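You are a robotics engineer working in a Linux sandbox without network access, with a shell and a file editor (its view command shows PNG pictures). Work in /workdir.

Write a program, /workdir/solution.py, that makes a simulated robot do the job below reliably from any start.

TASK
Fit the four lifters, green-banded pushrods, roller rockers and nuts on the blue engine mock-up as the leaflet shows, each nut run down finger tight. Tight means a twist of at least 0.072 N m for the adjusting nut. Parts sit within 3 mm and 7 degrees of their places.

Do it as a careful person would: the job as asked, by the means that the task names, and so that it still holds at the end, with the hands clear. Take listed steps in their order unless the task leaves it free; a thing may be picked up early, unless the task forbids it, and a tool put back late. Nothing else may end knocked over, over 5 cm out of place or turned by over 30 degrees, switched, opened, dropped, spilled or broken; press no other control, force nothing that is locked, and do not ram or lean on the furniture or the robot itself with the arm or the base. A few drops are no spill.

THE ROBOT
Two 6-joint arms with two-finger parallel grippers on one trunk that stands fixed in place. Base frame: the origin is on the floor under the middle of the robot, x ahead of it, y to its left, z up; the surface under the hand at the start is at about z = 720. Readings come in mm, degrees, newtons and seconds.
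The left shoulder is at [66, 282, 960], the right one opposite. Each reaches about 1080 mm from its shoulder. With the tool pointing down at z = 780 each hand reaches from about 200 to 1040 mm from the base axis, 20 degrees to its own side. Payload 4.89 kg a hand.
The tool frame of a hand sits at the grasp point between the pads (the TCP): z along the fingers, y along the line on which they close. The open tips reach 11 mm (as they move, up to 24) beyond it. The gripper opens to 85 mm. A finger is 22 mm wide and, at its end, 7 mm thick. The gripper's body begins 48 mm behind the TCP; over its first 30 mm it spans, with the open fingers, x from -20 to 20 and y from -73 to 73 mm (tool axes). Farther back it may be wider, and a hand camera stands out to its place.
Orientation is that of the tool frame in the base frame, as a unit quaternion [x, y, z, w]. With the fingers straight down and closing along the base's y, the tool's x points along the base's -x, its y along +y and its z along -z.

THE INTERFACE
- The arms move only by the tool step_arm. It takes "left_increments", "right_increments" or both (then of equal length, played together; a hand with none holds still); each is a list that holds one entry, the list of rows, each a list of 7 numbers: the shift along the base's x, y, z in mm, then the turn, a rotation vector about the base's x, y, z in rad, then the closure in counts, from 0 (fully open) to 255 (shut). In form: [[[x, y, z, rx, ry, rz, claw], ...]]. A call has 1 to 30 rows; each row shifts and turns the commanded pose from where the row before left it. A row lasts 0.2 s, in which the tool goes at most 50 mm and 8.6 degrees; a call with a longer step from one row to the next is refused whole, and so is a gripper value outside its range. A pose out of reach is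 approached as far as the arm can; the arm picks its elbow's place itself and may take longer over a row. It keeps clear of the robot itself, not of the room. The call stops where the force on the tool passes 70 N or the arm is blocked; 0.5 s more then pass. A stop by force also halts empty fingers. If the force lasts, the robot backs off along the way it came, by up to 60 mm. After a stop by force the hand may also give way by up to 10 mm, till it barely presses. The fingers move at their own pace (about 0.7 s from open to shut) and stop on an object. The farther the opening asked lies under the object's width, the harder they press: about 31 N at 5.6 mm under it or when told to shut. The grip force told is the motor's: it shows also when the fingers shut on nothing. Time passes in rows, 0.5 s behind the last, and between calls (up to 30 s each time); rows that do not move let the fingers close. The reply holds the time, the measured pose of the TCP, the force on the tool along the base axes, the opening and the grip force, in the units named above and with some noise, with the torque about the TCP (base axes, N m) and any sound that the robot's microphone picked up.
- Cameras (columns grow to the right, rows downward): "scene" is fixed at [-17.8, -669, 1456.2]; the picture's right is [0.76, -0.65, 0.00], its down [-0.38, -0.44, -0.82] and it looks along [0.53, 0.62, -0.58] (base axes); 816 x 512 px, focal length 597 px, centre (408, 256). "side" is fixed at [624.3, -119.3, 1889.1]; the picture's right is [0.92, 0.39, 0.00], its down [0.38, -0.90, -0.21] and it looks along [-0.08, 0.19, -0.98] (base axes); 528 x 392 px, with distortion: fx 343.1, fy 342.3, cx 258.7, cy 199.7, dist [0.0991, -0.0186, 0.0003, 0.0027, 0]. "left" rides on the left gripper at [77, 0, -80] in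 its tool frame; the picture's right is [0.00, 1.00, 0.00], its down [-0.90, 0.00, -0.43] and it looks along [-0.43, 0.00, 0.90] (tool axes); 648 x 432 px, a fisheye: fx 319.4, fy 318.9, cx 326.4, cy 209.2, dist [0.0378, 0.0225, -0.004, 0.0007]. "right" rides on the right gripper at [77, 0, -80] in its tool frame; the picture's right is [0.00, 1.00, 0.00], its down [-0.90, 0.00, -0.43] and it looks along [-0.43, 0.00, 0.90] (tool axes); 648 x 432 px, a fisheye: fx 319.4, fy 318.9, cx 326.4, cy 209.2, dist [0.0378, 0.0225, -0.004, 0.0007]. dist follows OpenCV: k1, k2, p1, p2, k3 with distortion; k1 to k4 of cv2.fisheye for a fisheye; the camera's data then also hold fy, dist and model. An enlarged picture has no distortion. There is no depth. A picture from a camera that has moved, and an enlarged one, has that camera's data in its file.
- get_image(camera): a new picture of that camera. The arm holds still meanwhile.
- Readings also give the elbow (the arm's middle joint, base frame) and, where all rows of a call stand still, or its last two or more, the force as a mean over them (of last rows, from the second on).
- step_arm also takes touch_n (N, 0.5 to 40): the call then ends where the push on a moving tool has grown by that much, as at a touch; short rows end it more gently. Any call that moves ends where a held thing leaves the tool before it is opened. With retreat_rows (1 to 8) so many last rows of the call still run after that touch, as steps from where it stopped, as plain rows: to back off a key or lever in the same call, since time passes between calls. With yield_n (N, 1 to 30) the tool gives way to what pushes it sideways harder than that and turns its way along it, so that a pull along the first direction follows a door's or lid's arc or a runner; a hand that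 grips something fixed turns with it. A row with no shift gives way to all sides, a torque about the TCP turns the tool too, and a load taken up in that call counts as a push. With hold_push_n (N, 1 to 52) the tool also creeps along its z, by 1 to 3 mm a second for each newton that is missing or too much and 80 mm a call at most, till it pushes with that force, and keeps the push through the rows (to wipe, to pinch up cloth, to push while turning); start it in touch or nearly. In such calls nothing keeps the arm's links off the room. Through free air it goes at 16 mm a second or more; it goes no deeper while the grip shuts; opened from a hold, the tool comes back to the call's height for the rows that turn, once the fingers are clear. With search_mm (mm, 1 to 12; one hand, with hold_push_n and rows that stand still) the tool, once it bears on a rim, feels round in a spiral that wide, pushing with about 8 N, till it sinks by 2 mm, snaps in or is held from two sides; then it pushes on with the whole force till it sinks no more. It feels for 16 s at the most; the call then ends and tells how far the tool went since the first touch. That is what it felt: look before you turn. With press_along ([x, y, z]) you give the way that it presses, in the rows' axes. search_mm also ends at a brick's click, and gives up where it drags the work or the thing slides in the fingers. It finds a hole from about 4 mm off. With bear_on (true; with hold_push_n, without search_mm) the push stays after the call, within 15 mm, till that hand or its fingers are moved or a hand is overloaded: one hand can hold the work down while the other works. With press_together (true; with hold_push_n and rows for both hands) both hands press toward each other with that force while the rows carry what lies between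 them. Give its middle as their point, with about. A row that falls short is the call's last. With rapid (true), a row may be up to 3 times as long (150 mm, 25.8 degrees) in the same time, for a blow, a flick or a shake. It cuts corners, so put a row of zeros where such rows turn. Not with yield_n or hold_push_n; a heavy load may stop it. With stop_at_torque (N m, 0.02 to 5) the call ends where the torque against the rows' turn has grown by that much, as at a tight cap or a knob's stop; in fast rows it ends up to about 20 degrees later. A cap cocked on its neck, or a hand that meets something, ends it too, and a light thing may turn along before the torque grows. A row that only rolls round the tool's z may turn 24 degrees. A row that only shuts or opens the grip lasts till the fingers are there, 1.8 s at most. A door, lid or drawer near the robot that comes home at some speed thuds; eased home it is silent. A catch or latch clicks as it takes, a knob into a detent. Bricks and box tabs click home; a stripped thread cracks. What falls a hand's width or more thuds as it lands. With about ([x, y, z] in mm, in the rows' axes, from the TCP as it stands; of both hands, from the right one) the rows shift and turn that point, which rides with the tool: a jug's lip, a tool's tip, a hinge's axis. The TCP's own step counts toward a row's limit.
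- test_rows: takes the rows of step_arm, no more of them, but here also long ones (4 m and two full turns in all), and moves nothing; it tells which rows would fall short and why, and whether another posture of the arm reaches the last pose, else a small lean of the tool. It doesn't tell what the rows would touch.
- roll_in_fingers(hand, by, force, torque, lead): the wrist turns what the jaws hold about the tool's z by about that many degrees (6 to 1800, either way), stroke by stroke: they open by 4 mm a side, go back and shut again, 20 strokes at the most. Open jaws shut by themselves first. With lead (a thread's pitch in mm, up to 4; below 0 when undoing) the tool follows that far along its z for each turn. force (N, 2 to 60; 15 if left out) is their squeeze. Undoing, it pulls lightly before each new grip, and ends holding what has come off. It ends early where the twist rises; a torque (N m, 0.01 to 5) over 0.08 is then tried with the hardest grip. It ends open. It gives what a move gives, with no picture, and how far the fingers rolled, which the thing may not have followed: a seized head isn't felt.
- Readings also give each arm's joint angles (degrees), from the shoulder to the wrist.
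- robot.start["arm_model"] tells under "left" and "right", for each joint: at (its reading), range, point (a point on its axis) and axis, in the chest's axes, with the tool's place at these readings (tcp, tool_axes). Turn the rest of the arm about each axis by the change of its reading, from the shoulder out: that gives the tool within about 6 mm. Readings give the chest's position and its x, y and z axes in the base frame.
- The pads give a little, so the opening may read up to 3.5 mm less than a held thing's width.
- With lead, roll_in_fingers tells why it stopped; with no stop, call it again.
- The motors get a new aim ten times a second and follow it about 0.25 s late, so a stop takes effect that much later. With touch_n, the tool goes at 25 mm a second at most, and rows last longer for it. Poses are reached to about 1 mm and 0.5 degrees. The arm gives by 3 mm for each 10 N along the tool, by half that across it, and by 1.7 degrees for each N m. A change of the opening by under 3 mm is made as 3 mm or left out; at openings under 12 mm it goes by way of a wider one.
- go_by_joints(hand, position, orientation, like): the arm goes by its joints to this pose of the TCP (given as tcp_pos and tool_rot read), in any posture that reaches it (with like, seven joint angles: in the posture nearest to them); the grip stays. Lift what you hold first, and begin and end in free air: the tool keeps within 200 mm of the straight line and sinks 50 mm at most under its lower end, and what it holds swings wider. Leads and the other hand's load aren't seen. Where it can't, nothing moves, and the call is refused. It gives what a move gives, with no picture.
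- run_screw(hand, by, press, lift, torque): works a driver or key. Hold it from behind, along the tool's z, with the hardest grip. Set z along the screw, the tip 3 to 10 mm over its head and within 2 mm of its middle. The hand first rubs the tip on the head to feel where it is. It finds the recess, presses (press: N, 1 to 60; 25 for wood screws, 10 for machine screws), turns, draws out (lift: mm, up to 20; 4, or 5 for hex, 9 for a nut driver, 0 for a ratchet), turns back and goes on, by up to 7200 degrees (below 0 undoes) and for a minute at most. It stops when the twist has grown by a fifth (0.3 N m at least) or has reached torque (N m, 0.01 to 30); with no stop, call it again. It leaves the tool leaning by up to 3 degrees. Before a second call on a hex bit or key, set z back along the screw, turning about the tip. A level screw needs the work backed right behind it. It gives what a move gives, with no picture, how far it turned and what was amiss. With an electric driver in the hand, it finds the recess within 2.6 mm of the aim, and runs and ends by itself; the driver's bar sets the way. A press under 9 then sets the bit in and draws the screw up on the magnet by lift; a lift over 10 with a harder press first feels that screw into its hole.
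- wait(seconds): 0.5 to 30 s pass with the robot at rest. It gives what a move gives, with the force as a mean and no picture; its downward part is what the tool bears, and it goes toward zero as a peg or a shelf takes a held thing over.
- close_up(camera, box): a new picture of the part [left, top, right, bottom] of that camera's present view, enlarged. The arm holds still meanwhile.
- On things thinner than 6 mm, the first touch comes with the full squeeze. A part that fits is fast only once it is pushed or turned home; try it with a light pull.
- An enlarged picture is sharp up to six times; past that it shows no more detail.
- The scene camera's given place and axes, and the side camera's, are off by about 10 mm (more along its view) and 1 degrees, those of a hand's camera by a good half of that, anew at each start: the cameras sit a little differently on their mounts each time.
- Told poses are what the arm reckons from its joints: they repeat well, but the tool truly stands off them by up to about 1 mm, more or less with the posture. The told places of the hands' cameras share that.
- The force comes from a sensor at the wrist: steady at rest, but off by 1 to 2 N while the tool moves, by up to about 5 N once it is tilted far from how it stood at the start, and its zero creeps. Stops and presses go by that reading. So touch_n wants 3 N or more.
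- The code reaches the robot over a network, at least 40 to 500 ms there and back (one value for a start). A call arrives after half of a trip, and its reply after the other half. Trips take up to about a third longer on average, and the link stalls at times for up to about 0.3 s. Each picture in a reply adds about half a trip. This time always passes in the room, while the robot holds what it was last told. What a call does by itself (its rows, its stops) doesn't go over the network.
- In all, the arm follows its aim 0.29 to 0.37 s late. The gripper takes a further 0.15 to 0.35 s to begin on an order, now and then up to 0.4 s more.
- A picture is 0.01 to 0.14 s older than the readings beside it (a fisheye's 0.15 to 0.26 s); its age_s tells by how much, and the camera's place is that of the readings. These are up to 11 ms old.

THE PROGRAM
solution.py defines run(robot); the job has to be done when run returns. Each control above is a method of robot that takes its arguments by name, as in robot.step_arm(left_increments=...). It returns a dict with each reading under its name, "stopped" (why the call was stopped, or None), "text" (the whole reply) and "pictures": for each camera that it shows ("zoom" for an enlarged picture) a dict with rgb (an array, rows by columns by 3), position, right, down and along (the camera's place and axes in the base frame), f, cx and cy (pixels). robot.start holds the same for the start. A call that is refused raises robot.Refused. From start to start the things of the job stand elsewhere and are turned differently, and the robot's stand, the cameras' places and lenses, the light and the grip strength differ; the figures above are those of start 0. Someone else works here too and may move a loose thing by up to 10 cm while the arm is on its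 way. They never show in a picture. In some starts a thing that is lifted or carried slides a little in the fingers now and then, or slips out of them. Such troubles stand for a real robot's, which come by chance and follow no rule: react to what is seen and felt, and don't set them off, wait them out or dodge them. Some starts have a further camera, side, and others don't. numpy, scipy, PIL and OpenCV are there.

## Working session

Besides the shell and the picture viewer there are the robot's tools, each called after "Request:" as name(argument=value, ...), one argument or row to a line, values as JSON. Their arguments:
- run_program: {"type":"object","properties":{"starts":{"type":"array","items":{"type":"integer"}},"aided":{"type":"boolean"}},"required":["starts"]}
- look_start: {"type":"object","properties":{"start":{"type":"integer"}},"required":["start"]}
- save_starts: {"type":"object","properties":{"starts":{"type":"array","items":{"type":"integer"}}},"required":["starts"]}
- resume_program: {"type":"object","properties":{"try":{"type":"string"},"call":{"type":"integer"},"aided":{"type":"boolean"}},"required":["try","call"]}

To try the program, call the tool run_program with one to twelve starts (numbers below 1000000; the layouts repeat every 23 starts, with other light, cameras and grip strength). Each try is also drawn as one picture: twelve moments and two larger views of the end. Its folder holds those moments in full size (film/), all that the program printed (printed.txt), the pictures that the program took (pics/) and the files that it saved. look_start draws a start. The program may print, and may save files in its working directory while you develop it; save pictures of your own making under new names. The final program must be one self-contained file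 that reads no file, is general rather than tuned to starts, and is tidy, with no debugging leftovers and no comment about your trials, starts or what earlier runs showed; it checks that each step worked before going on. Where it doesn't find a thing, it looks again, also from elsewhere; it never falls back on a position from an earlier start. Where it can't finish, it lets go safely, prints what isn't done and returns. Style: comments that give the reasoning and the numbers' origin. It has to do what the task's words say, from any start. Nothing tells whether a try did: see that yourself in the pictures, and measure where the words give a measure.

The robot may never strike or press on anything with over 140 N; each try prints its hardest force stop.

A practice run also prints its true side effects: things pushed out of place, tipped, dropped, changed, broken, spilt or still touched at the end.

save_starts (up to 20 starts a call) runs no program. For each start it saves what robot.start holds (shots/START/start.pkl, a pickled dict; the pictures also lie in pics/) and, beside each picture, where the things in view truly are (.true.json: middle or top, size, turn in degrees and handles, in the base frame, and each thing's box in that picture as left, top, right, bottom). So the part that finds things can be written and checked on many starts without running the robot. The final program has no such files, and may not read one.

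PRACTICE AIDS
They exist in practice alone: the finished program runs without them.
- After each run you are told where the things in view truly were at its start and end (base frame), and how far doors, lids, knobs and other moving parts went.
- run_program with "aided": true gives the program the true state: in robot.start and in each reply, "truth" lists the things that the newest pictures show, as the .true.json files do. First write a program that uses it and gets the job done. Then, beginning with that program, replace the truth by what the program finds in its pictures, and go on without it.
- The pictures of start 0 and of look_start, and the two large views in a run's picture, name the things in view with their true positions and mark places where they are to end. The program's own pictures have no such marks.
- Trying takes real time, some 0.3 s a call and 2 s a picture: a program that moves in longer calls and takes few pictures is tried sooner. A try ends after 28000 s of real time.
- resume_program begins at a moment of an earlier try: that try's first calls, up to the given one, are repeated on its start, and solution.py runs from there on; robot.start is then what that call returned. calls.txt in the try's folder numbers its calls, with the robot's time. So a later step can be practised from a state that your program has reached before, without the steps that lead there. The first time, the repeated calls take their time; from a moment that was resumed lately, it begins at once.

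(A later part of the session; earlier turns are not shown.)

```bash
cd /workdir && cat src/k_scene.py src/l_plan.py
```

```text
# ----------------------------------------------------------------- what is known of the bench

class Thing:
    """A board or a part, where it was last seen. A fitted part also has its station."""

    def __init__(self, kind, frame, score=1.0, station=None):
        self.kind, self.frame, self.score, self.station = kind, frame, score, station
        self.is_tight = False

    @property
    def middle(self):
        return carry(self.frame, self.kind.middle)

    @property
    def solids(self):
        return placed(self.frame, self.kind.solids)


@functools.cache
def skin(kind):
    return Cloud([(solid.surface(4), 0) for solid in kind.solids])


class Scene:
    """The engine and the things around it."""

    FLOORS = (0, 9, 19, 30)  # the bench, the base plate or peg board, the tray and the stand
    # Where parts are looked for (x, y, floors): round the engine, and then on it.
    PATCHES = [((-200, 330), (-560, 560), FLOORS), ((-90, 110), (-130, 130), (66, 76, 224, 236, 262))]
    LIKELY, SURE = 0.36, 0.55  # the least scores of a part in the survey, and from close by

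    def __init__(self, engine):
        self.engine, self.things = engine, []
        self.mirages = []  # things that a closer look did not bear out
        self.doubted = []  # where things seemed to be gone; if the survey finds them there, they stay

    def solids(self, but=()):
        solids = [*ENGINE, *FIXTURES, BENCH]
        # Till a board is found, all of its span is avoided up to the top of what stands on it.
        solids += [box((-150, 220), np.add(board.ys, (30, -30)), (0, top))
                   for board, top in ((STAND, 185), (PUMP_TRAY, 60)) if not self.loose(board)]
        return (placed(self.engine, solids) + TRUNK
                + [solid for thing in self.things if thing not in but for solid in thing.solids])

    def screens(self, but=()):
        """What hides things, a little shrunk so as not to hide what rests on it."""
        solids = placed(self.engine, [*ENGINE, *FIXTURES[1:5]])
        solids += [solid for thing in self.things if thing not in but for solid in thing.solids]
        return [solid.grown(-0.5) for solid in solids]

    def loose(self, kind):
        return [thing for thing in self.things if thing.kind is kind and thing.station is None]

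    def fitted(self, kind):
        return [thing for thing in self.things if thing.kind is kind and thing.station is not None]

    def lacking(self, kind):
        return len(STATIONS) - sum(thing.is_tight or kind is not NUT for thing in self.fitted(kind))

    def progress(self):
        return sum(1 + thing.is_tight for kind in STEPS for thing in self.fitted(kind))

    def neighbour(self, thing):
        """The nearest loose part that may be moved, if it is within the hand's half width; or None."""
        others = [(norm((other.middle - thing.middle)[:2]), other)
                  for kind in STEPS for other in self.loose(kind) if other is not thing]
        return min([(80, None), *others], key=lambda pair: pair[0])[1]

    def is_complete(self):
        """Whether all is accounted for: sixteen parts, two red-banded rods and three boards."""
        return len(self.things) >= 21

    def at(self, kind, station):
        """The part that is fitted at a station, or else one as it would sit there."""
        return next((thing for thing in self.fitted(kind) if thing.station == station),
                    Thing(kind, self.engine @ shift(y=station) @ kind.seat, station=station))

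    def open_stations(self, kind):
        return [y for y in STATIONS if self.at(kind, y) not in self.things]

    def supports(self, but=()):
        """What a part may rest on. The fixtures are left out: their plugs and bolts look like nuts."""
        return Room(placed(self.engine, [*ENGINE, BENCH])
                    + [solid for thing in self.things if thing not in but for solid in thing.solids])

    def footing(self, thing, room):
        """How far a part would have to sink to rest on something; below 0 if it is sunk in."""
        drops = np.arange(-8, 12, 0.5)
        free = [room.clearance(skin(thing.kind), shift(z=-drop) @ thing.frame, 2) > -0.5 for drop in drops]
        return drops[np.flatnonzero(free)[-1]] - 0.25 if any(free) else -np.inf

    def candidates(self, kind, search, groups, but=()):
        """A thing for each group of guesses that leads to a likely fit in a possible place."""
        room, found = self.supports(but), []
        for frames in groups:
            middle = carry(frames[0], kind.middle)
            if any(norm(thing.middle - middle) < 6 and thing.score > 0.6 for thing in found):
                continue
            marks = carry(frames[0], kind.shape.points[::6])
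            views = [view for view in search.views if len(view.shows(marks, search.screens)) > len(marks) / 3]
            if not any(norm(view.eye - views[0].eye) > 20 for view in views):
                continue
            frame, _ = kind.fit(views, frames, search.screens)
            thing = Thing(kind, frame, kind.shape.score(views, frame, search.screens, 1.0))
            if thing.score > self.LIKELY and kind.is_tinted(views, frame, search.screens):
                if -6 < room.clearance(skin(kind), frame) < 10 or abs(self.footing(thing, room)) < 8:
                    found.append(thing)
        return found

    def admit(self, things):
        """Takes in the likeliest of the things, as many as are missing, and none within another."""
        for thing in sorted(things, key=lambda thing: -thing.score):
            parts = [t for t in self.things if isinstance(t.kind, Part)]
            room = Room(TRUNK + [solid for part in parts for solid in part.solids])
            is_mirage = any(m.kind is thing.kind and norm(m.middle - thing.middle) < 12 for m in self.mirages)
            if (sum(part.kind is thing.kind for part in parts) < 4 and not (is_mirage and thing.score < 0.6)
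                    and room.distances(thing.middle[None]).min() > 1.5
                    and room.clearance(skin(thing.kind), thing.frame) > -6):
                self.things.append(thing)

    def take_stock(self, views):
        """Finds all loose things anew. Those known by colour come first, and then hide others."""
        self.things = [t for t in self.things if t.station is not None or isinstance(t.kind, Board)]
        for board in (STAND, PEG_BOARD, PUMP_TRAY):
            frame, score = board.locate(views, self.engine, self.screens(self.things))
            if score > 0.25:
                self.things = [t for t in self.things if t.kind is not board] + [Thing(board, frame, score)]

        def search(patch=self.PATCHES[0]):
            return Search(views, self.screens(), self.engine, *patch)

        holes = [stand.frame @ shift(*hole) for stand in self.loose(STAND) for hole in ROD_HOLES]
        self.admit([rod for kind in (GREEN_ROD, RED_ROD) for rod in
                    self.candidates(kind, search(), map(kind.in_stand, holes), self.loose(STAND))])
        for patch, kinds in itertools.product(self.PATCHES, ([GREEN_ROD], [ROCKER], [LIFTER, NUT])):
            self.admit([thing for kind in kinds if len(self.loose(kind)) < len(self.open_stations(kind))
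                        for thing in self.candidates(kind, search(patch), kind.guesses(search(patch)))])

    def holders(self, thing):
        """The thing itself, and the stand if the thing is in one of its holes."""
        return [thing] + [stand for stand in self.loose(STAND) if abs(thing.frame[2, 2]) > 0.98
                          and Room(stand.solids).clearance(skin(thing.kind), thing.frame) < -8]

    def measure(self, thing, views):
        """Finds a part again in close pictures, wherever near it may be; tells whether it did."""
        x, y, z = carry(inverse(self.engine), thing.middle)
        floors = self.FLOORS if z < 60 else z - np.array([8, 16, 25])
        search = Search(views, self.screens([thing]), self.engine, (x - 70, x + 70), (y - 70, y + 70), floors)
        groups = [[thing.frame], *thing.kind.guesses(search)]
        found = [other for other in self.candidates(thing.kind, search, groups, self.holders(thing))
                 if other.score > self.SURE]
        if found:
            best = max(found, key=lambda other: other.score - norm(other.middle - thing.middle) / 300)
            thing.frame, thing.score = best.frame, best.score
            drop = self.footing(thing, self.supports([thing]))
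            if abs(drop) < 4 and thing.kind is not ROCKER:  # the rocker's solids are too coarse for this
                thing.frame = shift(z=-drop) @ thing.frame
        return bool(found)

    def moved_thing(self, view):
        """A loose thing that the picture ought to show well, and does not; or None."""
        for thing in self.things:
            if thing.station is None and all(norm(thing.middle - place) > 6 for place in self.doubted):
                _, _, distance, _, shown = thing.kind.shape.compare(view, thing.frame[None], self.screens([thing]))
                is_sharp = norm(thing.middle - view.eye) < min(450, view.focal[0])  # a pixel a mm
                play = 7 if isinstance(thing.kind, Rod) else 2.5  # rods sway in their holes
                if is_sharp and shown.mean() > 0.33 and np.mean(distance[shown] < play) < 0.4:
                    self.doubted.append(thing.middle)
                    return thing
        return None

    def depth_in_seat(self, thing, views, engine):
        """How far a part is screwed down (0 but for nuts), if the pictures show it at its station.

        Otherwise None. The limits are the task's, widened by what the pictures may be off.
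        """
        kind = thing.kind
        seat = engine @ shift(y=thing.station) @ kind.seat
        guesses = [shift(z=-depth) @ seat @ about for depth in np.arange(0, kind.run + 1, 3.5)
                   for about in kind.turns[:4]]
        # A rocker's outline tells its roll poorly, and the stud leaves it none.
        frame, score = kind.shape.fit(views, guesses, self.screens([thing]), 3, (1, 1, 1, kind is not ROCKER, 1, 1))
        miss = (frame - seat)[:3, 3]
        depth = np.clip(-miss[2], 0, kind.run)
        lean = turned(frame, seat) if kind is ROCKER else angle(frame[:3, 2], seat[:3, 2])
        is_there = score > (0.3 if kind is ROCKER else 0.47)
        return depth if is_there and norm(miss + depth * Z) < 4.5 and lean < 7.5 else None

    def revise(self, thing, depth):
        """Notes what was seen at a station."""
        self.things = [other for other in self.things if other is not thing] + [thing] * (depth is not None)
        if depth is not None:
            thing.frame = self.engine @ shift(y=thing.station, z=-depth) @ thing.kind.seat
            thing.is_tight = thing.is_tight and depth > thing.kind.run - 2.5


# ------------------------------------------------------------------------------ choosing a grip

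# Where the hand takes or leaves a part: the part's frames from there out to free air, the opening
# of the empty hand and its shift out to free air, and a mark for how tight it all is.
Berth = namedtuple("Berth", "frames gap away cost lies")
# A part's move by one arm; without a station it is only set down in a better place.
Move = namedtuple("Move", "arm thing grip take put station cost")


class GripPlanner:
    """Finds how one arm can take one part and put it somewhere, while the other arm rests."""

    TIGHT, ROOMY = 1.2, 12.0  # the least clearance allowed, and that beyond which more is no gain

    def __init__(self, scene, arm, other, thing, failed):
        self.scene, self.arm, self.thing, self.kind = scene, arm, thing, thing.kind
        self.solids = scene.solids([thing]) + arm_solids(other.side, posture(other.side, other.rest))
        self.room, self.fittings = Room(self.solids), {}
        self.failed = failed  # tool poses at which something went wrong

    def repeats(self, tool):
        """How often something has gone wrong at about this pose."""
        return sum(norm((tool - failed)[:3, 3]) < 12 and turned(tool, failed) < 20 for failed in self.failed)

    def strain(self, grip, frame):
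        """A mark for a hand that leans far, closes at a slant or is stretched out; None if it can't."""
        tool = frame @ grip.tool
        angles = posture(self.arm.side, tool, 4) if tool[2, 2] < 0.1 else None
        if angles is None:
            return None
        reserve = np.minimum(angles - JOINT_LOW, JOINT_HIGH - angles)
        cramp = max(0, 50 - angles[2]) / 12 + max(0, 15 - reserve.min()) / 8
        return (angle(tool[:3, 2], -Z) / 55) ** 3 + 8 * tool[2, 1] ** 2 + cramp + 4 * self.repeats(tool)

    def berth(self, grip, frames):
        """How the hand can hold the part along these frames and leave it at the first; or None."""
        strain = self.strain(grip, frames[0])
        if strain is None:
            return None

        def tightness(gap, tools):
            planner, cost = Planner(self.arm.side, self.room, gap), 0.0
            for tool in tools:
                clearance = planner.clearance(tool, self.ROOMY)
                if clearance < self.TIGHT or posture(self.arm.side, tool, 2) is None:
                    return np.inf
                cost += 8 / clearance / len(tools)
            return cost

        tool, options = frames[0] @ grip.tool, []
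        gaps = list(itertools.takewhile(lambda gap: tightness(gap, [tool]) < np.inf,
                                        (min(grip.width + extra, 85) for extra in (5, 8, 13))))
        carried = tightness(grip.width, [frame @ grip.tool for frame in frames]) if gaps else np.inf
        if carried == np.inf:
            return None
        # The open fingers can leave in any direction across the line on which they close.
        back, up = -tool[:3, 2], unit(Z - tool[2, 1] * tool[:3, 1])
        itself = Room(placed(frames[0], self.kind.solids))
        for gap, way in itertools.product(gaps, [back, up] if angle(back, up) > 15 else [back]):
            tools = [shift(*far * way) @ tool for far in (0, 10, 25, 48)]
            spare = [itself.clearance(hand_cloud(gap, ()), tool, 8) for tool in tools]
            if min(spare) > 2:
                cost = strain + carried + tightness(gap, tools) + 8 / min(spare)
                options.append(Berth(frames, gap, 48 * way, cost, frames[0]) if cost < np.inf else None)
        return cheapest(options)

    def lifts(self, frame):
        """The shifts by which the part itself comes free: straight up, or else at a slant."""
        room = Room(self.scene.solids(self.scene.holders(self.thing)))
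        start = min(0, room.clearance(skin(self.kind), frame))
        ways = [Z, *unit(ring(0.6, 1, 8)), *unit(ring(2, 1, 8))] if self.kind.is_steady else [Z]
        free = [[shift(*far * way) for far in (0, 12, 25, 45)] for way in ways if all(
            room.clearance(skin(self.kind), shift(*far * way) @ frame) > least
            for far, least in ((6, start - 1), (12, start - 1), (25, start - 0.5), (45, 0)))]
        return free[:1] if free and free[0][1][2, 3] == 12 else free[:3]

    def takes(self, frame, grips):
        """The grips in reach on a part that lies so, with its frame turned to suit: best first."""
        if len(self.kind.turns) > 1 and abs(frame[2, 2]) < 0.99:
            frame = aimed(frame[:3, 3], frame[:3, 2], Z)  # so that one turn closes level
        options = [(self.strain(grip, frame @ way), grip, frame @ way) for way in self.kind.turns
                   for grip in grips if (frame @ way @ grip.tool)[2, 2] < -0.3]
        return sorted(((strain + grip.cost, grip, turned_frame) for strain, grip, turned_frame in options
                       if strain is not None), key=lambda option: option[0])

    def fitting(self, grip):
        """The berth at the first open station that has one for this grip, and that station."""
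        if id(grip) not in self.fittings:
            for y in self.scene.open_stations(self.kind):
                way = [self.arm.engine @ shift(y=y) @ frame for frame in self.kind.way]
                put = cheapest(self.berth(grip, [frame @ about for frame in way])
                               for about in self.kind.turns[:24])
                self.fittings[id(grip)] = put, y
                if put:
                    break
        return self.fittings[id(grip)]

    def direct(self, frame):
        """The best move straight to the engine if the part lies so, or None."""
        lifts, moves = self.lifts(frame), []
        for _, grip, start in self.takes(frame, [grip for grip in self.kind.grips if grip.final]):
            if id(grip) in self.fittings and not self.fitting(grip)[0]:
                continue
            take = cheapest(self.berth(grip, [step @ start for step in lift]) for lift in lifts)
            put, station = self.fitting(grip) if take else (None, None)
            if put:
                moves.append(Move(self.arm, self.thing, grip, take, put, station, grip.cost + take.cost + put.cost))
                if len(moves) == 40:
                    break
        moves.sort(key=lambda move: move.cost)
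        return next((move for move in moves[:9:3] if self.is_open(move.grip, move.take)), None)

    def spots(self):
        """A few roomy places to set a part down, on the bench or on one of the engine's boards."""
        points = [carry(self.scene.engine, lattice(np.arange(-110, 220, 10), np.arange(-420, 420, 10), [0]))]
        points += [carry(board.frame, lattice(np.arange(-90, 91, 10), np.arange(-30, 31, 10), board.kind.middle[2:]))
                   for board in self.scene.loose(PEG_BOARD)]
        points += [carry(board.frame, lattice([-5], [-25, 0, 25], [30])) for board in self.scene.loose(STAND)]
        points = np.vstack(points)
        # A ball 70 mm across has to fit there, and the room at the hand's height counts as well.
        around = (points[:, None] + np.vstack([ring(36, 4, 12), ring(20, 4, 8), [4 * Z]])).reshape(-1, 3)
        points = points[self.room.distances(around).min(0).reshape(len(points), -1).min(1) > 3]
        roominess = sum(np.minimum(self.room.distances(points + z * Z).min(0) / z, 1) for z in (40, 80, 160))
        # Within 100 mm of the bench's edge, a part that slipped might end on the floor. Over
        # 700 mm from the shoulder, the hand can't lean all ways.
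        edge = np.maximum(-70 - carry(inverse(self.scene.engine), points)[:, 0], 0)
        far = np.maximum(norm((points - mirrored(self.arm.side, pose(ARM_BASE))[:3, 3])[:, :2]) - 700, 0)
        spots = []
        for point in points[np.argsort(edge / 60 + far / 400 - roominess)]:
            if len(spots) < 8 and all(norm(point - spot) > 70 for spot in spots):
                if posture(self.arm.side, pose(point) @ DOWN) is not None:
                    spots.append(point)
        return spots

    def is_open(self, grip, take):
        """Whether the empty hand can get to a berth, and the full one away from it."""
        side, load = self.arm.side, placed(inverse(grip.tool), self.kind.solids)
        empty = Planner(side, Room(self.solids + placed(take.lies, self.kind.solids)), take.gap)
        return (empty.way_out(shift(*take.away) @ take.frames[0] @ grip.tool)
                and Planner(side, self.room, grip.width, load).way_out(take.frames[-1] @ grip.tool))

    def pinches(self):
        """Makeshift grips, with their berths, on a part that no proper grip reaches: best first.

        The hand may come at any turn, lean, and stand off to one side: the closing fingers turn
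        the part and push it to their middle. The roomiest of many random poses are refined.
        """
        thing = self.thing
        room, points = Room(self.solids + thing.solids), carry(thing.frame, skin(self.kind).points)
        is_tall = self.kind is not ROCKER and abs(thing.frame[2, 2]) > 0.8
        anchor = points[points[:, 2] > points[:, 2].max() - 20].mean(0) if is_tall else thing.middle
        narrowest = self.kind.grips[0].width

        def tool_at(x):
            yaw, slant, tilt, across, aside, depth = x
            tool = pose(anchor) @ turn(Z, yaw) @ turn(X, slant) @ turn(Y, tilt) @ DOWN
            return tool @ shift(across, aside, depth - fingertip(25))

        def span(tool):  # of the part between the pads
            local = carry(inverse(tool), points)
            ys = local[(np.abs(local[:, 0]) < 11) & (local[:, 2] < fingertip(25)), 1]
            return ys.min(), ys.max()

        def spares(x, gap):
            tool = tool_at(x)
            opened = Planner(self.arm.side, room, gap).gaps(tool, 8, is_bold=True)
            if opened is None:
                return None
            for cloud in (hand_cloud(narrowest, ()), hand_cloud((gap + narrowest) // 2, ())):
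                closing = self.room.gaps(cloud, tool, 8) + cloud.radii[cloud.starts]
                opened[:len(closing)] = np.minimum(opened[:len(closing)], closing)
            return opened

        def drawbacks(x, gap):
            result, gaps = np.full(40, 0.0), spares(x, gap)
            result[:5] = (x[1:] - (0, 0, 0, 0, 9)) / (14, 120, 7, 14, 5)
            if gaps is None:
                return result + 99
            result[-len(gaps):] = np.maximum(7 - gaps, 0) ** 2 / 12
            return result

        def limits(gap):
            aside = 1 if is_tall else min(18, (gap - narrowest) / 2)
            return np.array([(-360, -20, -75, -8, -aside, 2), (720, 20, 75, 8, aside, 12)])

        starts, found = {}, []
        for gap in narrowest + Planner.random.choice([6, 10, 18, 32, 46][:2 if is_tall else 5], 1500):
            x = Planner.random.uniform(*limits(gap)) * (1 / 3, 1, 1, 1, 0.5, 0.3) + (120, 0, 0, 0, 0, 2)
            mark, sort = norm(drawbacks(x, gap)), (x[0] // 30, round(x[2] / 50))
            if mark < starts.get(sort, [np.inf])[0]:
                starts[sort] = mark, x, gap
        for _, x, gap in sorted(starts.values(), key=lambda start: start[0])[:16]:
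            best = least_squares(drawbacks, x, bounds=limits(gap), args=[gap], max_nfev=30, xtol=1e-4)
            if drawbacks(best.x, gap)[0] < 50 and spares(best.x, gap).min() > self.TIGHT:
                tool = tool_at(best.x)
                frame = shift(*-np.mean(span(tool)) * tool[:3, 1]) @ thing.frame
                found.append((Grip(inverse(frame) @ tool, round(np.ptp(span(tool))), 15, False, 85),
                              Berth([frame, shift(z=3) @ frame], gap, 0 * Z, best.cost + 4 * self.repeats(tool),
                                    thing.frame)))
        return sorted(found, key=lambda pinch: pinch[1].cost)

    def set_downs(self, takes, rests):
        """Moves that set the part down on a free spot, from (grip, berth) pairs and ways to rest."""
        for rest, spot in itertools.product(rests, self.spots() if takes else []):
            moves = []
            for yaw, about in itertools.product(range(0, 360, 30), self.kind.turns[:24:12]):
                frame = pose(spot) @ turn(Z, yaw) @ rest @ about
                if self.room.clearance(skin(self.kind), shift(z=6) @ frame) < 4:
                    continue
                puts = ((grip, take, self.berth(grip, [shift(z=z) @ frame for z in (0, 0, 15, 40)]))
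                        for grip, take in takes)
                moves += [Move(self.arm, self.thing, grip, take, put, None, grip.cost + take.cost + put.cost)
                          for grip, take, put in itertools.islice((p for p in puts if p[2]), 1)]
            yield from sorted(moves, key=lambda move: move.cost)[:8]

    def proper_takes(self, frame):
        """The proper grips that reach the part if it lies so, each with its best berth: best first."""
        lifts, takes = self.lifts(frame), {}
        for _, grip, start in self.takes(frame, self.kind.grips):
            take = cheapest(self.berth(grip, [step @ start for step in lift]) for lift in lifts)
            if take and (id(grip) not in takes or take.cost < takes[id(grip)][1].cost):
                takes[id(grip)] = grip, take
        takes = sorted(takes.values(), key=lambda pair: pair[0].cost + pair[1].cost)[:30]
        return takes if any(self.is_open(*take) for take in takes[:3]) else []

    def relays(self, frame):
        """Moves with a proper grip that set the part down, the more useful ways to rest first."""
        moves = self.set_downs(self.proper_takes(frame), self.kind.rests)
        return (move for move in moves if self.is_open(move.grip, move.take))

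    def rescue(self, dearest):
        """A move that sets the part down as it lies, but in the open and better turned; or None."""
        takes = self.proper_takes(self.thing.frame)[:3] or [pinch for pinch in self.pinches()
                                                            if pinch[1].cost < dearest]
        for grip, take in takes:
            axes = pose(axes=take.frames[0][:3, :3])
            rest = shift(z=-carry(axes, skin(self.kind).points)[:, 2].min()) @ axes
            moves = list(itertools.islice(self.set_downs([(grip, take)], [rest]), 12))
            if moves and self.is_open(grip, take):
                return next((move for move in moves if self.direct(move.put.frames[0])
                             or any(self.relays(move.put.frames[0]))), moves[0])
        return None
```

```bash
cd /workdir && cat src/j_things.py src/d_scene.py
```

```text
# ------------------------------------------------------------------------------ the loose things

# What a search goes by: pictures, what hides things in them, and a patch in the engine's frame
# with the heights at which something may lie there.
Search = namedtuple("Search", "views screens engine xs ys floors")
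# A tool pose in a part's frame, the width there, a mark for its drawbacks, and if it can fit the part.
Grip = namedtuple("Grip", "tool width cost final slack", defaults=[3.5])


def scanned(search, edges, yaws, count):
    return scan(search.views, search.engine, search.xs, search.ys, edges, yaws, search.screens, count)


class Board:
    """A wooden board that stands loose beside the engine, somewhere within a span of y."""

    def __init__(self, name, ys, width, top, marks, fittings=()):
        self.name, self.ys, self.middle = name, ys, top * Z
        self.solids = [box((-130, 130), (-width / 2, width / 2), (0, top)), *fittings]
        edges = np.vstack([rectangle((-130, 130), (-width / 2, width / 2), top, 12), *marks])
        self.shape, self.figure = Shape(edges), edges[edges[:, 2] == top]

    def locate(self, views, engine, screens):
        frames = scan(views, engine, (-240, 300), self.ys, self.figure, np.arange(-45, 46, 1.5), screens, 6)
        return self.shape.fit(views, frames, screens, free=(1, 1, 0, 0, 0, 1))


ROD_HOLES = lattice([35, 100], [-48, 0, 48], [0])
PEGS = ([(-95, y, 4, 19) for y in (-54, -18, 18, 54)]
        + [(x, y, radius, top) for x in (-5, 85) for y in (-35, 35) for radius, top in ((5, 32), (8, 20))])
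STAND = Board("pushrod stand", (110, 470), 140, 30,
              [rim(12, 30, 12, at=at) for at in lattice([-100, -45], [-28, 28])])
PEG_BOARD = Board("peg board", (-470, -110), 150, 10,
                  [rim(radius, top, 8, at=(x, y)) for x, y, radius, top in PEGS],
                  [post(x, y, radius, (10, top)) for x, y, radius, top in PEGS])
PUMP_TRAY = Board("pump tray", (-640, -330), 150, 18,
                  [rim(8, 20, 8, at=(107, y)) for y in (-55, -18, 18, 55)],
                  [box((-107, -93), (-52, 52), (18, 47)), *[post(-35, y, 21, (18, 59)) for y in (-37, 37)],
                   box((30, 50), (-50, 50), (18, 32)), box((97, 116), (-64, 64), (18, 31))])


def round_grip(width, height, tilt, overlap, deepest):
    """A tool pose on a round part, tilted from its axis; a positive tilt has the camera on top.

    The pads, 22 mm wide, reach beyond the axis by the overlap, so that they bear on the part
    around the given height and still clear what it lies on.
    """
    sin, cos = np.sin(np.radians(tilt)) + 1e-9, np.cos(np.radians(tilt)) + 1e-9
    inset = min(11, overlap / abs(2 * cos))
    depth = min(deepest, (overlap - inset * abs(cos)) / abs(sin))
    aside = (inset - 11) * np.sign(sin * cos)
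    return shift(z=height) @ turn(Y, tilt) @ DOWN @ shift(aside, 0, depth - fingertip(width))


def lying(search, half, z, count):
    """Guesses for a round part on its side: either way round, level or propped up at one end."""
    outline = rectangle((-half[0], half[0]), (-half[1], half[1]), z, 4)
    for frame in scanned(search, outline, np.arange(0, 180, 6), count):
        yield [frame @ shift(z=z + lift) @ turn(Y, end + slope) for end in (90, -90)
               for slope, lift in ((0, 0), (15, 3), (-15, 3), (30, 6), (-30, 6))]


class Part:
    """A kind of part to be fitted; the defaults are those of the round ones.

    `seat` is its frame when fitted at y = 0 of the engine. `way` lists its frames there from where
    it is let go out to free air, and at `entry` mm above the second of these it can first touch.
    `rests` are the ways to set it down, and `turns` the turns that leave it unchanged.
    """

    middle = np.zeros(3)
    turns = [turn(Z, degrees) for degrees in range(0, 360, 15)]
    is_steady = True  # whether it may be lifted off at a slant
    field = 150  # how wide a close picture of it is
    run = 0  # how far it is screwed down from its seat
    extra_bite = 0  # how much farther the fingers go than its grips say

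    def fit(self, views, frames, screens):
        """The best frame; the other way round is tried too, as the two ends look much alike."""
        frame, _ = self.shape.fit(views, frames, screens)
        others = [frame @ turn(X, end) @ turn(Z, roll) @ shift(z=along)
                  for end in (0, 180) for roll in (0, 30) for along in (-1.5, 1.5)]
        return self.shape.fit(views, [frame, *others], screens, reach=2.5)

    def is_tinted(self, views, frame, screens):
        """Whether the colours allow it: steel is neither golden nor banded."""
        axis = carry(frame, lattice([0], [0], np.arange(-16, 17, 4)))
        return all(tint(colour, views, axis, screens).mean() < 0.4 for colour in (golden, green, red))


class Lifter(Part):
    """Its z axis points out of the cup."""

    name, solids = "lifter", [post(0, 0, 11, (-25, 25))]
    shape = Shape(rim(8.9, 25, 24), rim(10.8, 25, 24, Z, True), rim(10.8, -25, 16, -Z, True),
                  flanks(11, (2, 24), 6), flanks(11, (-24, -9), 4),
                  rim(10.9, -8.3, 14, 0 * Z, True), rim(10.9, 1.4, 10, 0 * Z, True))
    seat = shift(BORE_X, 0, 71)
    way, entry = [shift(BORE_X, 0, z) for z in (75, 75, 95, 116)], 29
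    rests = [shift(z=25), shift(z=11) @ turn(Y, 90)]
    # The head overhangs the bores, so the hand has to lean away from it by 30 degrees or more.
    grips = [Grip(round_grip(22, height, tilt, overlap, 5 if abs(tilt) < 50 else 8), 22,
                  abs(abs(tilt) - 40) / 40 + 8 / overlap, height > 0 and 30 <= abs(tilt) <= 90)
             for tilt in (0, 15, -15, 30, -30, 38, -38, *range(45, 316, 15)) for height in (17, 0, -15)
             for overlap in (20, 9, 6.5) for tilt in [(tilt + 180) % 360 - 180]]

    def guesses(self, search):
        for floor in search.floors:
            end = np.vstack([rim(radius, floor + 50, 16) for radius in (8.9, 10.8)])
            for frame in scanned(search, end, [0], 6):
                yield [frame @ shift(z=floor + 50) @ turn(axis, lean) @ shift(z=-25)
                       for axis, lean in ((X, 0), (X, 15), (X, -15), (Y, 15), (Y, -15))]
            yield from lying(search, (25, 11.3), floor + 11, 6)


class Rod(Part):
    """A pushrod, alike at both ends. Its foot's ball rests 1 mm under the rim of the lifter's cup."""

    is_steady, field = False, 230
    extra_bite = 1.5  # right down to the bench, where one lies: its middle is only 4 mm up
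    seat, *way = [shift(BORE_X, 0, 95 + lift) @ turn(Y, lean) @ shift(z=80.5)
                  for lift, lean in ((0, 11), (0, 9.5), (0, 0), (22, 0))]
    entry, rests = 8, [shift(z=4) @ turn(Y, 90)]
    # A rod that lies flat is gripped with the whole edge of the pads, or it would swivel.
    grips = [Grip(round_grip(8, 74, tilt, 22, 10), 8, abs(tilt) / 15, True) for tilt in range(-45, 46, 15)]
    grips += [Grip(round_grip(8, height, side * tilt, 2.6, 10), 8, 5 + (90 - tilt) / 10 - height / 30, True)
              for height in (60, 25, 0) for side in (1, -1) for tilt in (90, 80, 70, 55)]

    def __init__(self, name, length, colour):
        self.name, self.half, self.colour = name, length / 2, colour
        self.turns = Part.turns + [way @ turn(X, 180) for way in Part.turns]
        self.solids = [post(0, 0, 4, (-self.half, self.half))]
        self.shape = Shape(flanks(4, (7 - self.half, self.half - 7), 22),
                           *[rim(4, end * 36, 8, 0 * Z, True) for end in (1, -1)],
                           *[dome(4, end * (self.half - 4)) for end in (1, -1)])

    def fit(self, views, frames, screens):
        frame, _ = self.shape.fit(views, frames, screens)
        return self.shape.fit(views, [frame @ shift(z=along) for along in range(-30, 31, 3)], screens, 2.5)

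    def is_tinted(self, views, frame, screens):
        band = carry(frame, lattice([0], [0], np.arange(-28, 29, 4)))
        return np.percentile(tint(self.colour, views, band, screens), 70) > 0.5

    def in_stand(self, hole):
        """Guesses for a rod in a hole of the stand: it stands 4 mm up, and leans by 2 degrees."""
        return [hole @ shift(z=18) @ pose(axes=spin(lean)) @ shift(z=self.half - 14) for lean in ring(0.03, 0, 6)]

    def guesses(self, search):
        """Wherever two pictures show a band: each puts it on a plane, and the planes cross in it."""
        bands = []
        for view in search.views:
            mask = self.colour(cv2.GaussianBlur(np.float32(view.rgb), (0, 0), 1.5))
            count, labels, stats, _ = cv2.connectedComponentsWithStats(np.uint8(mask))
            for label in np.flatnonzero(stats[1:, cv2.CC_STAT_AREA] > 150) + 1:
                sights = view.sights(np.argwhere(labels == label)[:, ::-1]) @ view.frame[:3, :3].T
                bands.append((view.eye, unit(sights.mean(0)), np.linalg.eigh(sights.T @ sights)[1][:, 0]))
        for (eye, sight, plane), (eye2, sight2, plane2) in itertools.combinations(bands, 2):
            if angle(sight, sight2) > 8 and norm(np.cross(plane, plane2)) > 0.12:
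                far, far2 = np.linalg.lstsq(np.column_stack([sight, -sight2]), eye2 - eye, rcond=None)[0]
                middle = eye + far * sight
                if far > 100 and norm(eye2 + far2 * sight2 - middle) < 12 and -15 < middle[2] - BENCH_Z < 300:
                    along = unit(np.cross(plane, plane2))
                    middle = np.linalg.solve([plane, plane2, along], [plane @ eye, plane2 @ eye2, along @ middle])
                    yield [aimed(middle, along, plane)]


class Rocker(Part):
    """Its frame lies in the pivot, with z along the stud's hole and x toward the roller."""

    name, middle, turns = "rocker", np.array([2.3, 0, 7.3]), [np.eye(4)]
    solids = [Solid(turn(X, 90), (15.7, 15.7, 12), True),
              Solid(shift(31, 0, 19.3) @ turn(X, 90), (7.2, 7.2, 9.3), True),
              box((10, 30), (-10, 10), (11, 29)), box((-34, -12), (-9, 9), (1, 9)),
              box((-26, 24), (-12, 12), (8, 23)).moved(turn(Y, -21))]
    shape = Shape(prism([(-34, 8.5, 6.7), (-33.8, 8.5, 2.8), (-20.6, 10.4, -2.5), (-14.4, 12.3, -7),
                         (-9.6, 12.4, -12.8), (-3, 12.4, -15.8), (3, 12.4, -15.8), (9.6, 12.4, -12.8),
                         (14.4, 12.4, -7), (15.9, 12.4, 0), (16.5, 11.6, 7.3), (21, 9.4, 11),
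                         (31, 9.4, 12), (36, 9.4, 14), (38.3, 9.4, 19.6), (35.4, 9.4, 25.6), (27, 9.4, 29),
                         (20.3, 9.6, 30.1), (14.3, 12, 29.6), (-8.7, 12.2, 21.7), (-28, 9.8, 12.4)]),
                  *[creases(ring(9, 12.8 * side, 10)[:, [0, 2, 1]], ring(1, 0, 10)[:, [1, 2, 0]] * (1, 1, -1),
                            side * Y, 0 * Y) for side in (1, -1)], channels=gilding)
    seat = shift(z=253.6)
    way, entry = [shift(z=z) for z in (253.6, 253.6, 280, 304)], 39
    # Set on its boss a little nose down, it rolls on until the roller bears too.
    rests = [shift(z=15.7 + abs(roll) / 5) @ turn(X, roll) @ turn(Y, 18) for roll in (0, 12, -12)]
    rests += [shift(z=13) @ turn(X, roll) for roll in (90, -90)]
    # One that lies on its back can't be turned that far at once. It is stood on its tail or its
    # roller, leaning so that it tips onto the boss.
    rests += [shift(z=z) @ turn(Y, pitch) for pitch, z in ((-33, 16.5), (-55, 26.5), (85, 36.5))]
    # It is fitted by the pivot's caps. One on its side is taken by its ends, or by back and boss.
    grips = [Grip(turn(Y, tilt) @ turn(Z, way) @ DOWN @ shift(z=depth - fingertip(26)), 26,
                  abs(tilt + 30) / 30 + (way == 0) + 3 / depth, abs(tilt) <= 105)
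             for tilt in range(-180, 180, 15) for way in (180, 0) for depth in (6, 2)]
    grips += [Grip(shift(*at) @ turn(Y, slope) @ turn(X, tilt) @ turn(Z, way) @ DOWN @ shift(z=5 - fingertip(width)),
                   width, 3, False)
              for at, slope, width in (((2, 0, 12.8), -12.7, 73.7), ((-1.4, 0, 3.5), 69, 39))
              for tilt in range(-180, 180, 10) for way in (90, -90)]
    ways = [turn(Z, yaw) @ way @ shift(-2.3, 0, -7.3) for yaw in range(0, 360, 20) for way in
            (turn(Y, 45), turn(Y, 20), turn(Y, -25), turn(X, 80), turn(X, -80), turn(Y, 200))]

    def fit(self, views, frames, screens):
        """Fits twice, the second time trying every way to lie around the middle first found."""
        frame, _ = self.shape.fit(views, frames, screens, reach=9)
        others = [pose(carry(frame, self.middle)) @ way for way in self.ways]
        return self.shape.fit(views, [shift(z=z) @ frame for z in (-8, -4, 0, 4, 8)] + others, screens, reach=5)

    def is_tinted(self, views, frame, screens):
        return tint(golden, views, carry(frame, lattice([-25, -10, 10, 25], [-7, 7], [12])), screens).mean() > 0.25

    def guesses(self, search):
        """Wherever all pictures show gold a little above a floor."""
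        xs, ys = np.arange(*search.xs, 4), np.arange(*search.ys, 4)
        grid = carry(search.engine, lattice(xs, ys, np.add(search.floors, 18)))
        gold = tint(golden, search.views, grid, search.screens).reshape(len(xs), len(ys), -1)
        gold = ndimage.gaussian_filter(gold ** 2, (3.3, 3.3, 0), mode="constant")
        peaks = (gold == ndimage.maximum_filter(gold, (7, 7, 3))) & (gold > 0.08)
        for place in grid[peaks.ravel()]:
            yield [pose(place) @ way for way in self.ways]


class Nut(Part):
    """Its z axis points out of the hexagon's end. It drops 9 mm over the stud, then turns 7 mm."""

    name, solids = "nut", [post(0, 0, 7.6, (-21, 7)), post(0, 0, 8.5, (7, 21))]
    shape = Shape(flanks(7.65, (-20, 6), 8), rim(7.4, -21, 14, -Z, True), rim(5.9, -21, 8, -Z),
                  rim(5, 20.8, 10, Z, True), hexagon(15.8, (7, 19)), rim(8, 6.9, 10, 0 * Z, True))
    seat, run = shift(z=286), 7
    way, entry = [shift(z=z) for z in (286, 286, 300, 316)], 13
    rests = [shift(z=8.5) @ turn(Y, 90)]
    grips = [Grip(round_grip(18, height, side * tilt, overlap, 6), 18,
                  abs(tilt - 50) / 40 + (side < 0) + 12 / overlap, height > 0 and tilt <= 90)
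             for tilt in (0, 20, 35, 45, 55, 65, 78, 90, 110, 130, 150) for side in (1, -1)
             for height in (14, -8) for overlap in (20, 6.5, 5, 3.5)]

    def guesses(self, search):
        for floor in search.floors:
            yield from lying(search, (20.5, 8.3), floor + 8, 8)
            end = np.vstack([rim(radius, floor + 41, 12) for radius in (5, 8.3)])
            for frame in scanned(search, end, [0], 2):
                yield [frame @ shift(z=floor + 21) @ turn(Z, yaw) for yaw in (0, 20, 40)]


LIFTER, ROCKER, NUT = Lifter(), Rocker(), Nut()
GREEN_ROD, RED_ROD = Rod("pushrod", 169, green), Rod("red-banded pushrod", 179, red)
STEPS = (LIFTER, GREEN_ROD, ROCKER, NUT)


# ---------------------------------------------------------------------------------- the bench

# The engine's frame lies on the bench under the middle of the row of studs; x runs from the
# lifter bores to the valves. Each station has a bore, a guide fork, a stud and a valve.
STATIONS = (76.0, 34.0, -34.0, -76.0)
BORE_X, BORE_TOP, VALVE_X, STUD_TOP = -53.0, 76.0, 31.0, 276.0
BLUE_BLOCK = [box((-80, -20), (-120, 120), (8, 66)), box((-23, 111), (-119, 119), (8, 150))]
HEAD = box((-22, 100), (-120, 120), (150, 224))
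BASE_PLATE = box((-93, 122.5), (-145, 145), (0, 8))
CAMSHAFT = Solid(shift(BORE_X, 0, 31) @ turn(X, 90), (15, 15, 133), True)
ENGINE = [BASE_PLATE, HEAD, CAMSHAFT, *BLUE_BLOCK, box((88, 100), (-120, 120), (224, 234))]
ENGINE += [box((-22, 100), (y - 6, y + 6), (224, 234)) for y in (-114, 114)]
ENGINE += [post(x, y, 7.5, (8, 14)) for x in (-82, 112) for y in (-134, 134)]
ENGINE += [box((-38, 10), (y - 33, y + 33), (222, 226)) for y in (-55, 55)]
ENGINE += [solid for y in STATIONS for solid in (post(BORE_X, y, 19, (60, BORE_TOP)),
                                                 post(0, y, 9, (225, 236)),
                                                 post(0, y, 5.3, (236, STUD_TOP)),
                                                 post(VALVE_X, y, 15, (215, 261)),
                                                 post(VALVE_X, y, 4, (261, 266)))]
BENCH = box((-172, 530), (-1500, 1500), (-60, 0))


def leaflet(x, ys, z, length):
    """A leaflet that leans back by 27 degrees, with the stand behind it."""
    return box((0, 120), ys, (0, length)).moved(shift(x, 0, z) @ turn(Y, 27))


# What is fixed to the bench like the engine: the wall, the shelf with its sides, three leaflets,
# the oil pump on the right and the ignition tester with its leads on the left.
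FIXTURES = [box((500, 900), (-1500, 1500), (0, 1500)),
            box((240, 500), (-231, 231), (168, 187)), leaflet(252, (-205, 205), 187, 305),
            box((249, 500), (-222, -203), (0, 170)), box((249, 500), (203, 222), (0, 170)),
            leaflet(238, (-950, -428), 0, 370), leaflet(245, (505, 1500), 0, 370),
            box((-20, 150), (-950, -595), (0, 130)), box((-172, 250), (-1500, -595), (0, 60)),
            box((0, 140), (448, 700), (0, 80)), box((-150, 0), (425, 700), (0, 25)),
            box((-140, 200), (650, 1500), (0, 250))]
```

```bash
cd /workdir && ls runs | tail -30; ls runs/029_start60; cat dev/lg.sh; grep -n "did not go down" runs/029_start60/*.txt | head; ls dev
```

```text
023_start6
024_start6
025_start6
026_start26
026_start28
026_start30
026_start32
026_start36
026_start43
027_start36
028_start55
028_start56
028_start57
028_start59
028_start60
028_start61
028_start62
028_start63
028_start64
028_start65
028_start67
028_start68
029_start55
029_start56
029_start57
029_start59
029_start60
029_start61
029_start62
029_start64
calls.txt
ev.pkl
film
film.png
log.txt
pics
printed.txt
solution.py
#!/bin/bash
# lg.sh run t0 t1
sed -E 's/stopped in row [0-9]+ \((left|right) hand\): (the force ?o?|it sank an?d? ?)//; s/ extra the (left|right) tool went since the first touch:/ went /' /workdir/runs/$1/log.txt | awk -v a=$2 -v b=$3 '$1>=a && $1<=b' | cut -c1-${4:-150}
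runs/029_start60/log.txt:46:1167 p126 TROUBLE the pushrod did not go down into its place
ba0.py
ba1.py
cam0.py
cam1.py
dv.py
e1.py
e10.py
e11.py
e2.py
e3.py
e4.py
e5.py
e6.py
e7.py
e8.py
e9.py
ed.py
fake.py
hook.py
lg.sh
mk.sh
mont.py
probe2.py
probe_arm.py
res.py
smoke.py
sum.py
xlib.py
```

```bash
cd /workdir && dev/lg.sh 029_start60 950 1300 220; cat dev/hook.py; head -5 runs/029_start60/calls.txt; awk '$0 ~ /10[0-9][0-9]\./' runs/029_start60/calls.txt | head -5
```

```text
960 p109 took gap 7.9 sc 0.94 trim -0.1,-0.2,-0.1 dev 0.1,0.3,-1.3
972 p110 in_hand 0.73 slid -0.6,-0.6,-0.3 0.2 [err -0.2,-0.3,-0.7 tilt 0/0]
1006 p113 seat pushrod -34.0 3 0.0 0.76 0.6,0.2,1.2,-0.6,-0.7,15.0
1023 p116 measure pushrod True 3 0.90 109,257,89 [err -0.2,-0.0,-0.9 tilt 2/2]
1023 p117 choose left pushrod st -76.0 cost 6.5 w 8 gaps 21 21 grip -4,0,88,0,165,0 lean 14>5 214cpu
1051 p119 took gap 7.9 sc 0.91 trim 0.1,-0.3,-0.0 dev 0.4,0.0,-1.5
1064 p120 in_hand 0.74 slid -0.3,-0.4,-0.1 0.4 [err -0.5,-0.8,-0.3 tilt 1/0]
1108 p123 in_hand 0.76 slid -0.0,0.0,0.1 0.0 [err -0.1,0.2,-0.5 tilt 1/0]
1151 p126 in_hand 0.78 slid -0.1,0.0,-0.1 0.1 [err -0.0,-0.0,-0.4 tilt 1/0]
1167 p126 TROUBLE the pushrod did not go down into its place
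1190 p126 set down pushrod 109,256,90
1274 p157 stock 21 pus71 peg46(7,-255,10) pum63 red87 red84 pus79 roc78 roc72 roc71 roc60 nut80 nut76 nut74 nut69


import pickle as _pk,time as _tm,traceback as _tb
np.set_printoptions(precision=1,suppress=True,linewidth=200)
_G=dict(job=None,pics=0,truth=[],views=[],ev=[],fit=None)
def _v(x,n=1): return ','.join(f'{a:.{n}f}' for a in np.ravel(x))
def _six(F,n=1): return _v(np.r_[F[:3,3],np.degrees(Rotation.from_matrix(F[:3,:3]).as_rotvec())],n)
def _e(p): return _v(carry(inverse(_G['job'].scene.engine),p),0)
def _log(*a):
    j=_G['job'];t=max(x.reply['clock'] for x in j.arms)
    open('log.txt','a').write(f"{t:.0f} p{_G['pics']} "+' '.join(map(str,a))+'\n')
def _snap(tag,**k):
    j=_G['job']
    _G['ev'].append(dict(tag=tag,pics=_G['pics'],E=j.scene.engine,things=[(t.kind.name,t.frame,t.score,t.station) for t in j.scene.things],arms=[(a.engine,a.mount,a.aim,a.gap) for a in j.arms],truth=_G['truth'],**k))
    _pk.dump(dict(ev=_G['ev'],views=_G['views']),open('ev.pkl','wb'))
def _tr(kind,F):
    c=[t for t in _G['truth'] if kind.name in t['name']];m=carry(F,kind.middle)
    if not c: return ''
    t=min(c,key=lambda t:norm(m-t['centre']));return f"[err {_v(m-t['centre'])} tilt {angle(F[:3,2],Z):.0f}/{t['tilt']:.0f}]"
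def _wrap(cls,name,after=None,before=None):
    f=getattr(cls,name)
    def g(*a,**k):
        b=before and before(*a,**k)
        r=f(*a,**k)
        try: after and after(r,*a,**k)
        except Exception as e: _log('hookError',name,repr(e))
        return r
    setattr(cls,name,g)
def _pic(v,arm,*a):
    _G['pics']+=1;_G['views'].append(dict(v.__dict__,rgb=None,fingers=(arm.tool,arm.gap),cache={}))
_wrap(Arm,'picture',_pic)
_wrap(Shape,'fit',lambda r,*a,**k:_G.update(fit=r))
_wrap(Job,'__init__',lambda r,j,*a:_G.update(job=j))
_wrap(Job,'find_engine',lambda r,j:_log('engine',*[_six(a.engine,2) for a in j.able_arms()]))
_wrap(Scene,'take_stock',lambda r,s,V,*a:(_snap('stock',n=len(V)),_log('stock',len(s.things),*[f'{t.kind.name[:3]}{t.score*100:.0f}'+(f'({_e(t.middle)})' if t.score<.5 else '') for t in s.things if t.station is None])))
_wrap(Scene,'measure',lambda r,s,t,V:_log('measure',t.kind.name,r,len(V),f'{t.score:.2f}',_e(t.middle),_tr(t.kind,t.frame)),lambda s,t,V:_snap('measure',i=s.things.index(t),n=len(V)))
def _ch(m,j,arm,t):
    _snap('choose',i=j.scene.things.index(t),arm=arm.side)
    _log('choose',arm.side,m and f"{m.thing.kind.name} st {m.station} cost {m.cost:.1f} w {m.grip.width} gaps {m.take.gap} {m.put.gap} grip {_six(m.grip.tool,0)} lean {angle((m.take.frames[0]@m.grip.tool)[:3,2],-Z):.0f}>{angle((m.put.frames[0]@m.grip.tool)[:3,2],-Z):.0f}"+(' PINCH' if m.grip.slack>9 else ''),f"{_tm.process_time():.0f}cpu")
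_wrap(Job,'plan',_ch)
_wrap(Job,'take',lambda h,j,m:_log('took gap',m.arm.gap,f"sc {_G['fit'][1]:.2f}",'trim',_v((_G['fit'][0]-m.thing.frame)[:3,3]),'dev',_v((h@m.grip.tool)[:3,3])))
_wrap(Job,'in_hand',lambda r,j,m,h,d:(_snap('in_hand',held=h,grip=tuple(m.grip),kind=m.thing.kind.name,fit=_G['fit']),_log('in_hand',f"{_G['fit'][1]:.2f}",'slid',_v((r-h)[:3,3]),f'{turned(r,h):.1f}',_tr(m.thing.kind,m.arm.tool@r))))
def _dis(r,s,t,V,E):
    exp=t in s.things
    if exp!=(r is not None) or len(V)==4 or exp and t is _G.get('last'):
        _snap('seat',kind=t.kind.name,st=t.station,n=len(V),fit=_G['fit'],res=r)
        _log('seat' if exp==(r is not None) else 'SURPRISE',t.kind.name,t.station,len(V),r if r is None else round(r,1),f"{_G['fit'][1]:.2f}",_six(inverse(E@shift(y=t.station)@t.kind.seat)@_G['fit'][0]))
_wrap(Scene,'depth_in_seat',_dis)
_wrap(Job,'insert',None,lambda j,m,h:_G.update(last=m.thing))
_wrap(Job,'set_down',lambda r,j,m,h:_log('set down',m.thing.kind.name,_e(m.thing.middle)))
_KEYS={'clock','arm_model','stopped','text','pictures','truth','chest position','chest axes'}
def _fol(r,arm,poses,**k):
    x=[f'{k}:{str(v)[:90]}' for k,v in arm.reply.items() if k not in _KEYS and not k.startswith(('left_','right_')) and not any(w in k for w in('joints allow','hardest press','stopped in row'))]
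    if x and poses: _log(' extra',*x)
    if r: _log(' stop',arm.side[0],k.get('touch_n',''),r[:42],'short',_v((arm.tool-poses[-1])[:3,3]),'at',_e(arm.tool[:3,3]),'F',_v(arm.reading('ft_force'),0))
_wrap(Arm,'follow',_fol)
_wrap(Arm,'roll',lambda r,arm,**k:_log(' roll',r,(arm.reply['stopped'] or '')[:50],f'z {arm.tool[2,3]:.1f}',*[f'{k}:{v}' for k,v in arm.reply.items() if 'sound' in k or 'hear' in k]))
_adv=Job.advance
def _advance(j,*a):
    try: return _adv(j,*a)
    except Trouble as t:
        _log('TROUBLE',t);_snap('trouble');_G['n']=_G.get('n',0)+1
        if _G['n']>=_MAX: raise KeyboardInterrupt
        raise
Job.advance=_advance
_run=run
class _R:
    def __init__(s,r): s._r=r
    def __getattr__(s,n): return getattr(s._r,n)
    def close_up(s,**k):
        r=s._r.close_up(**k);_G['truth']=r.get('truth',[]);return r
def run(robot):
    global print
    _p=print;print=lambda *a:'again' in a[0] or _log('PRINT',*a)
    try: _run(_R(robot))
    except KeyboardInterrupt: pass
    except Exception: _log('CRASH',_tb.format_exc()[-900:]);_p('CRASH')
    s=_G['job'].scene;_snap('end');_p([s.lacking(k) for k in STEPS],_G.get('n',0))
1 7.9 s step_arm
2 9.1 s step_arm
3 14.0 s step_arm
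4 14.4 s close_up
5 18.8 s step_arm
363 1002.3 s step_arm
364 1002.7 s close_up
365 1005.5 s step_arm
366 1005.9 s close_up
367 1014.2 s step_arm
```

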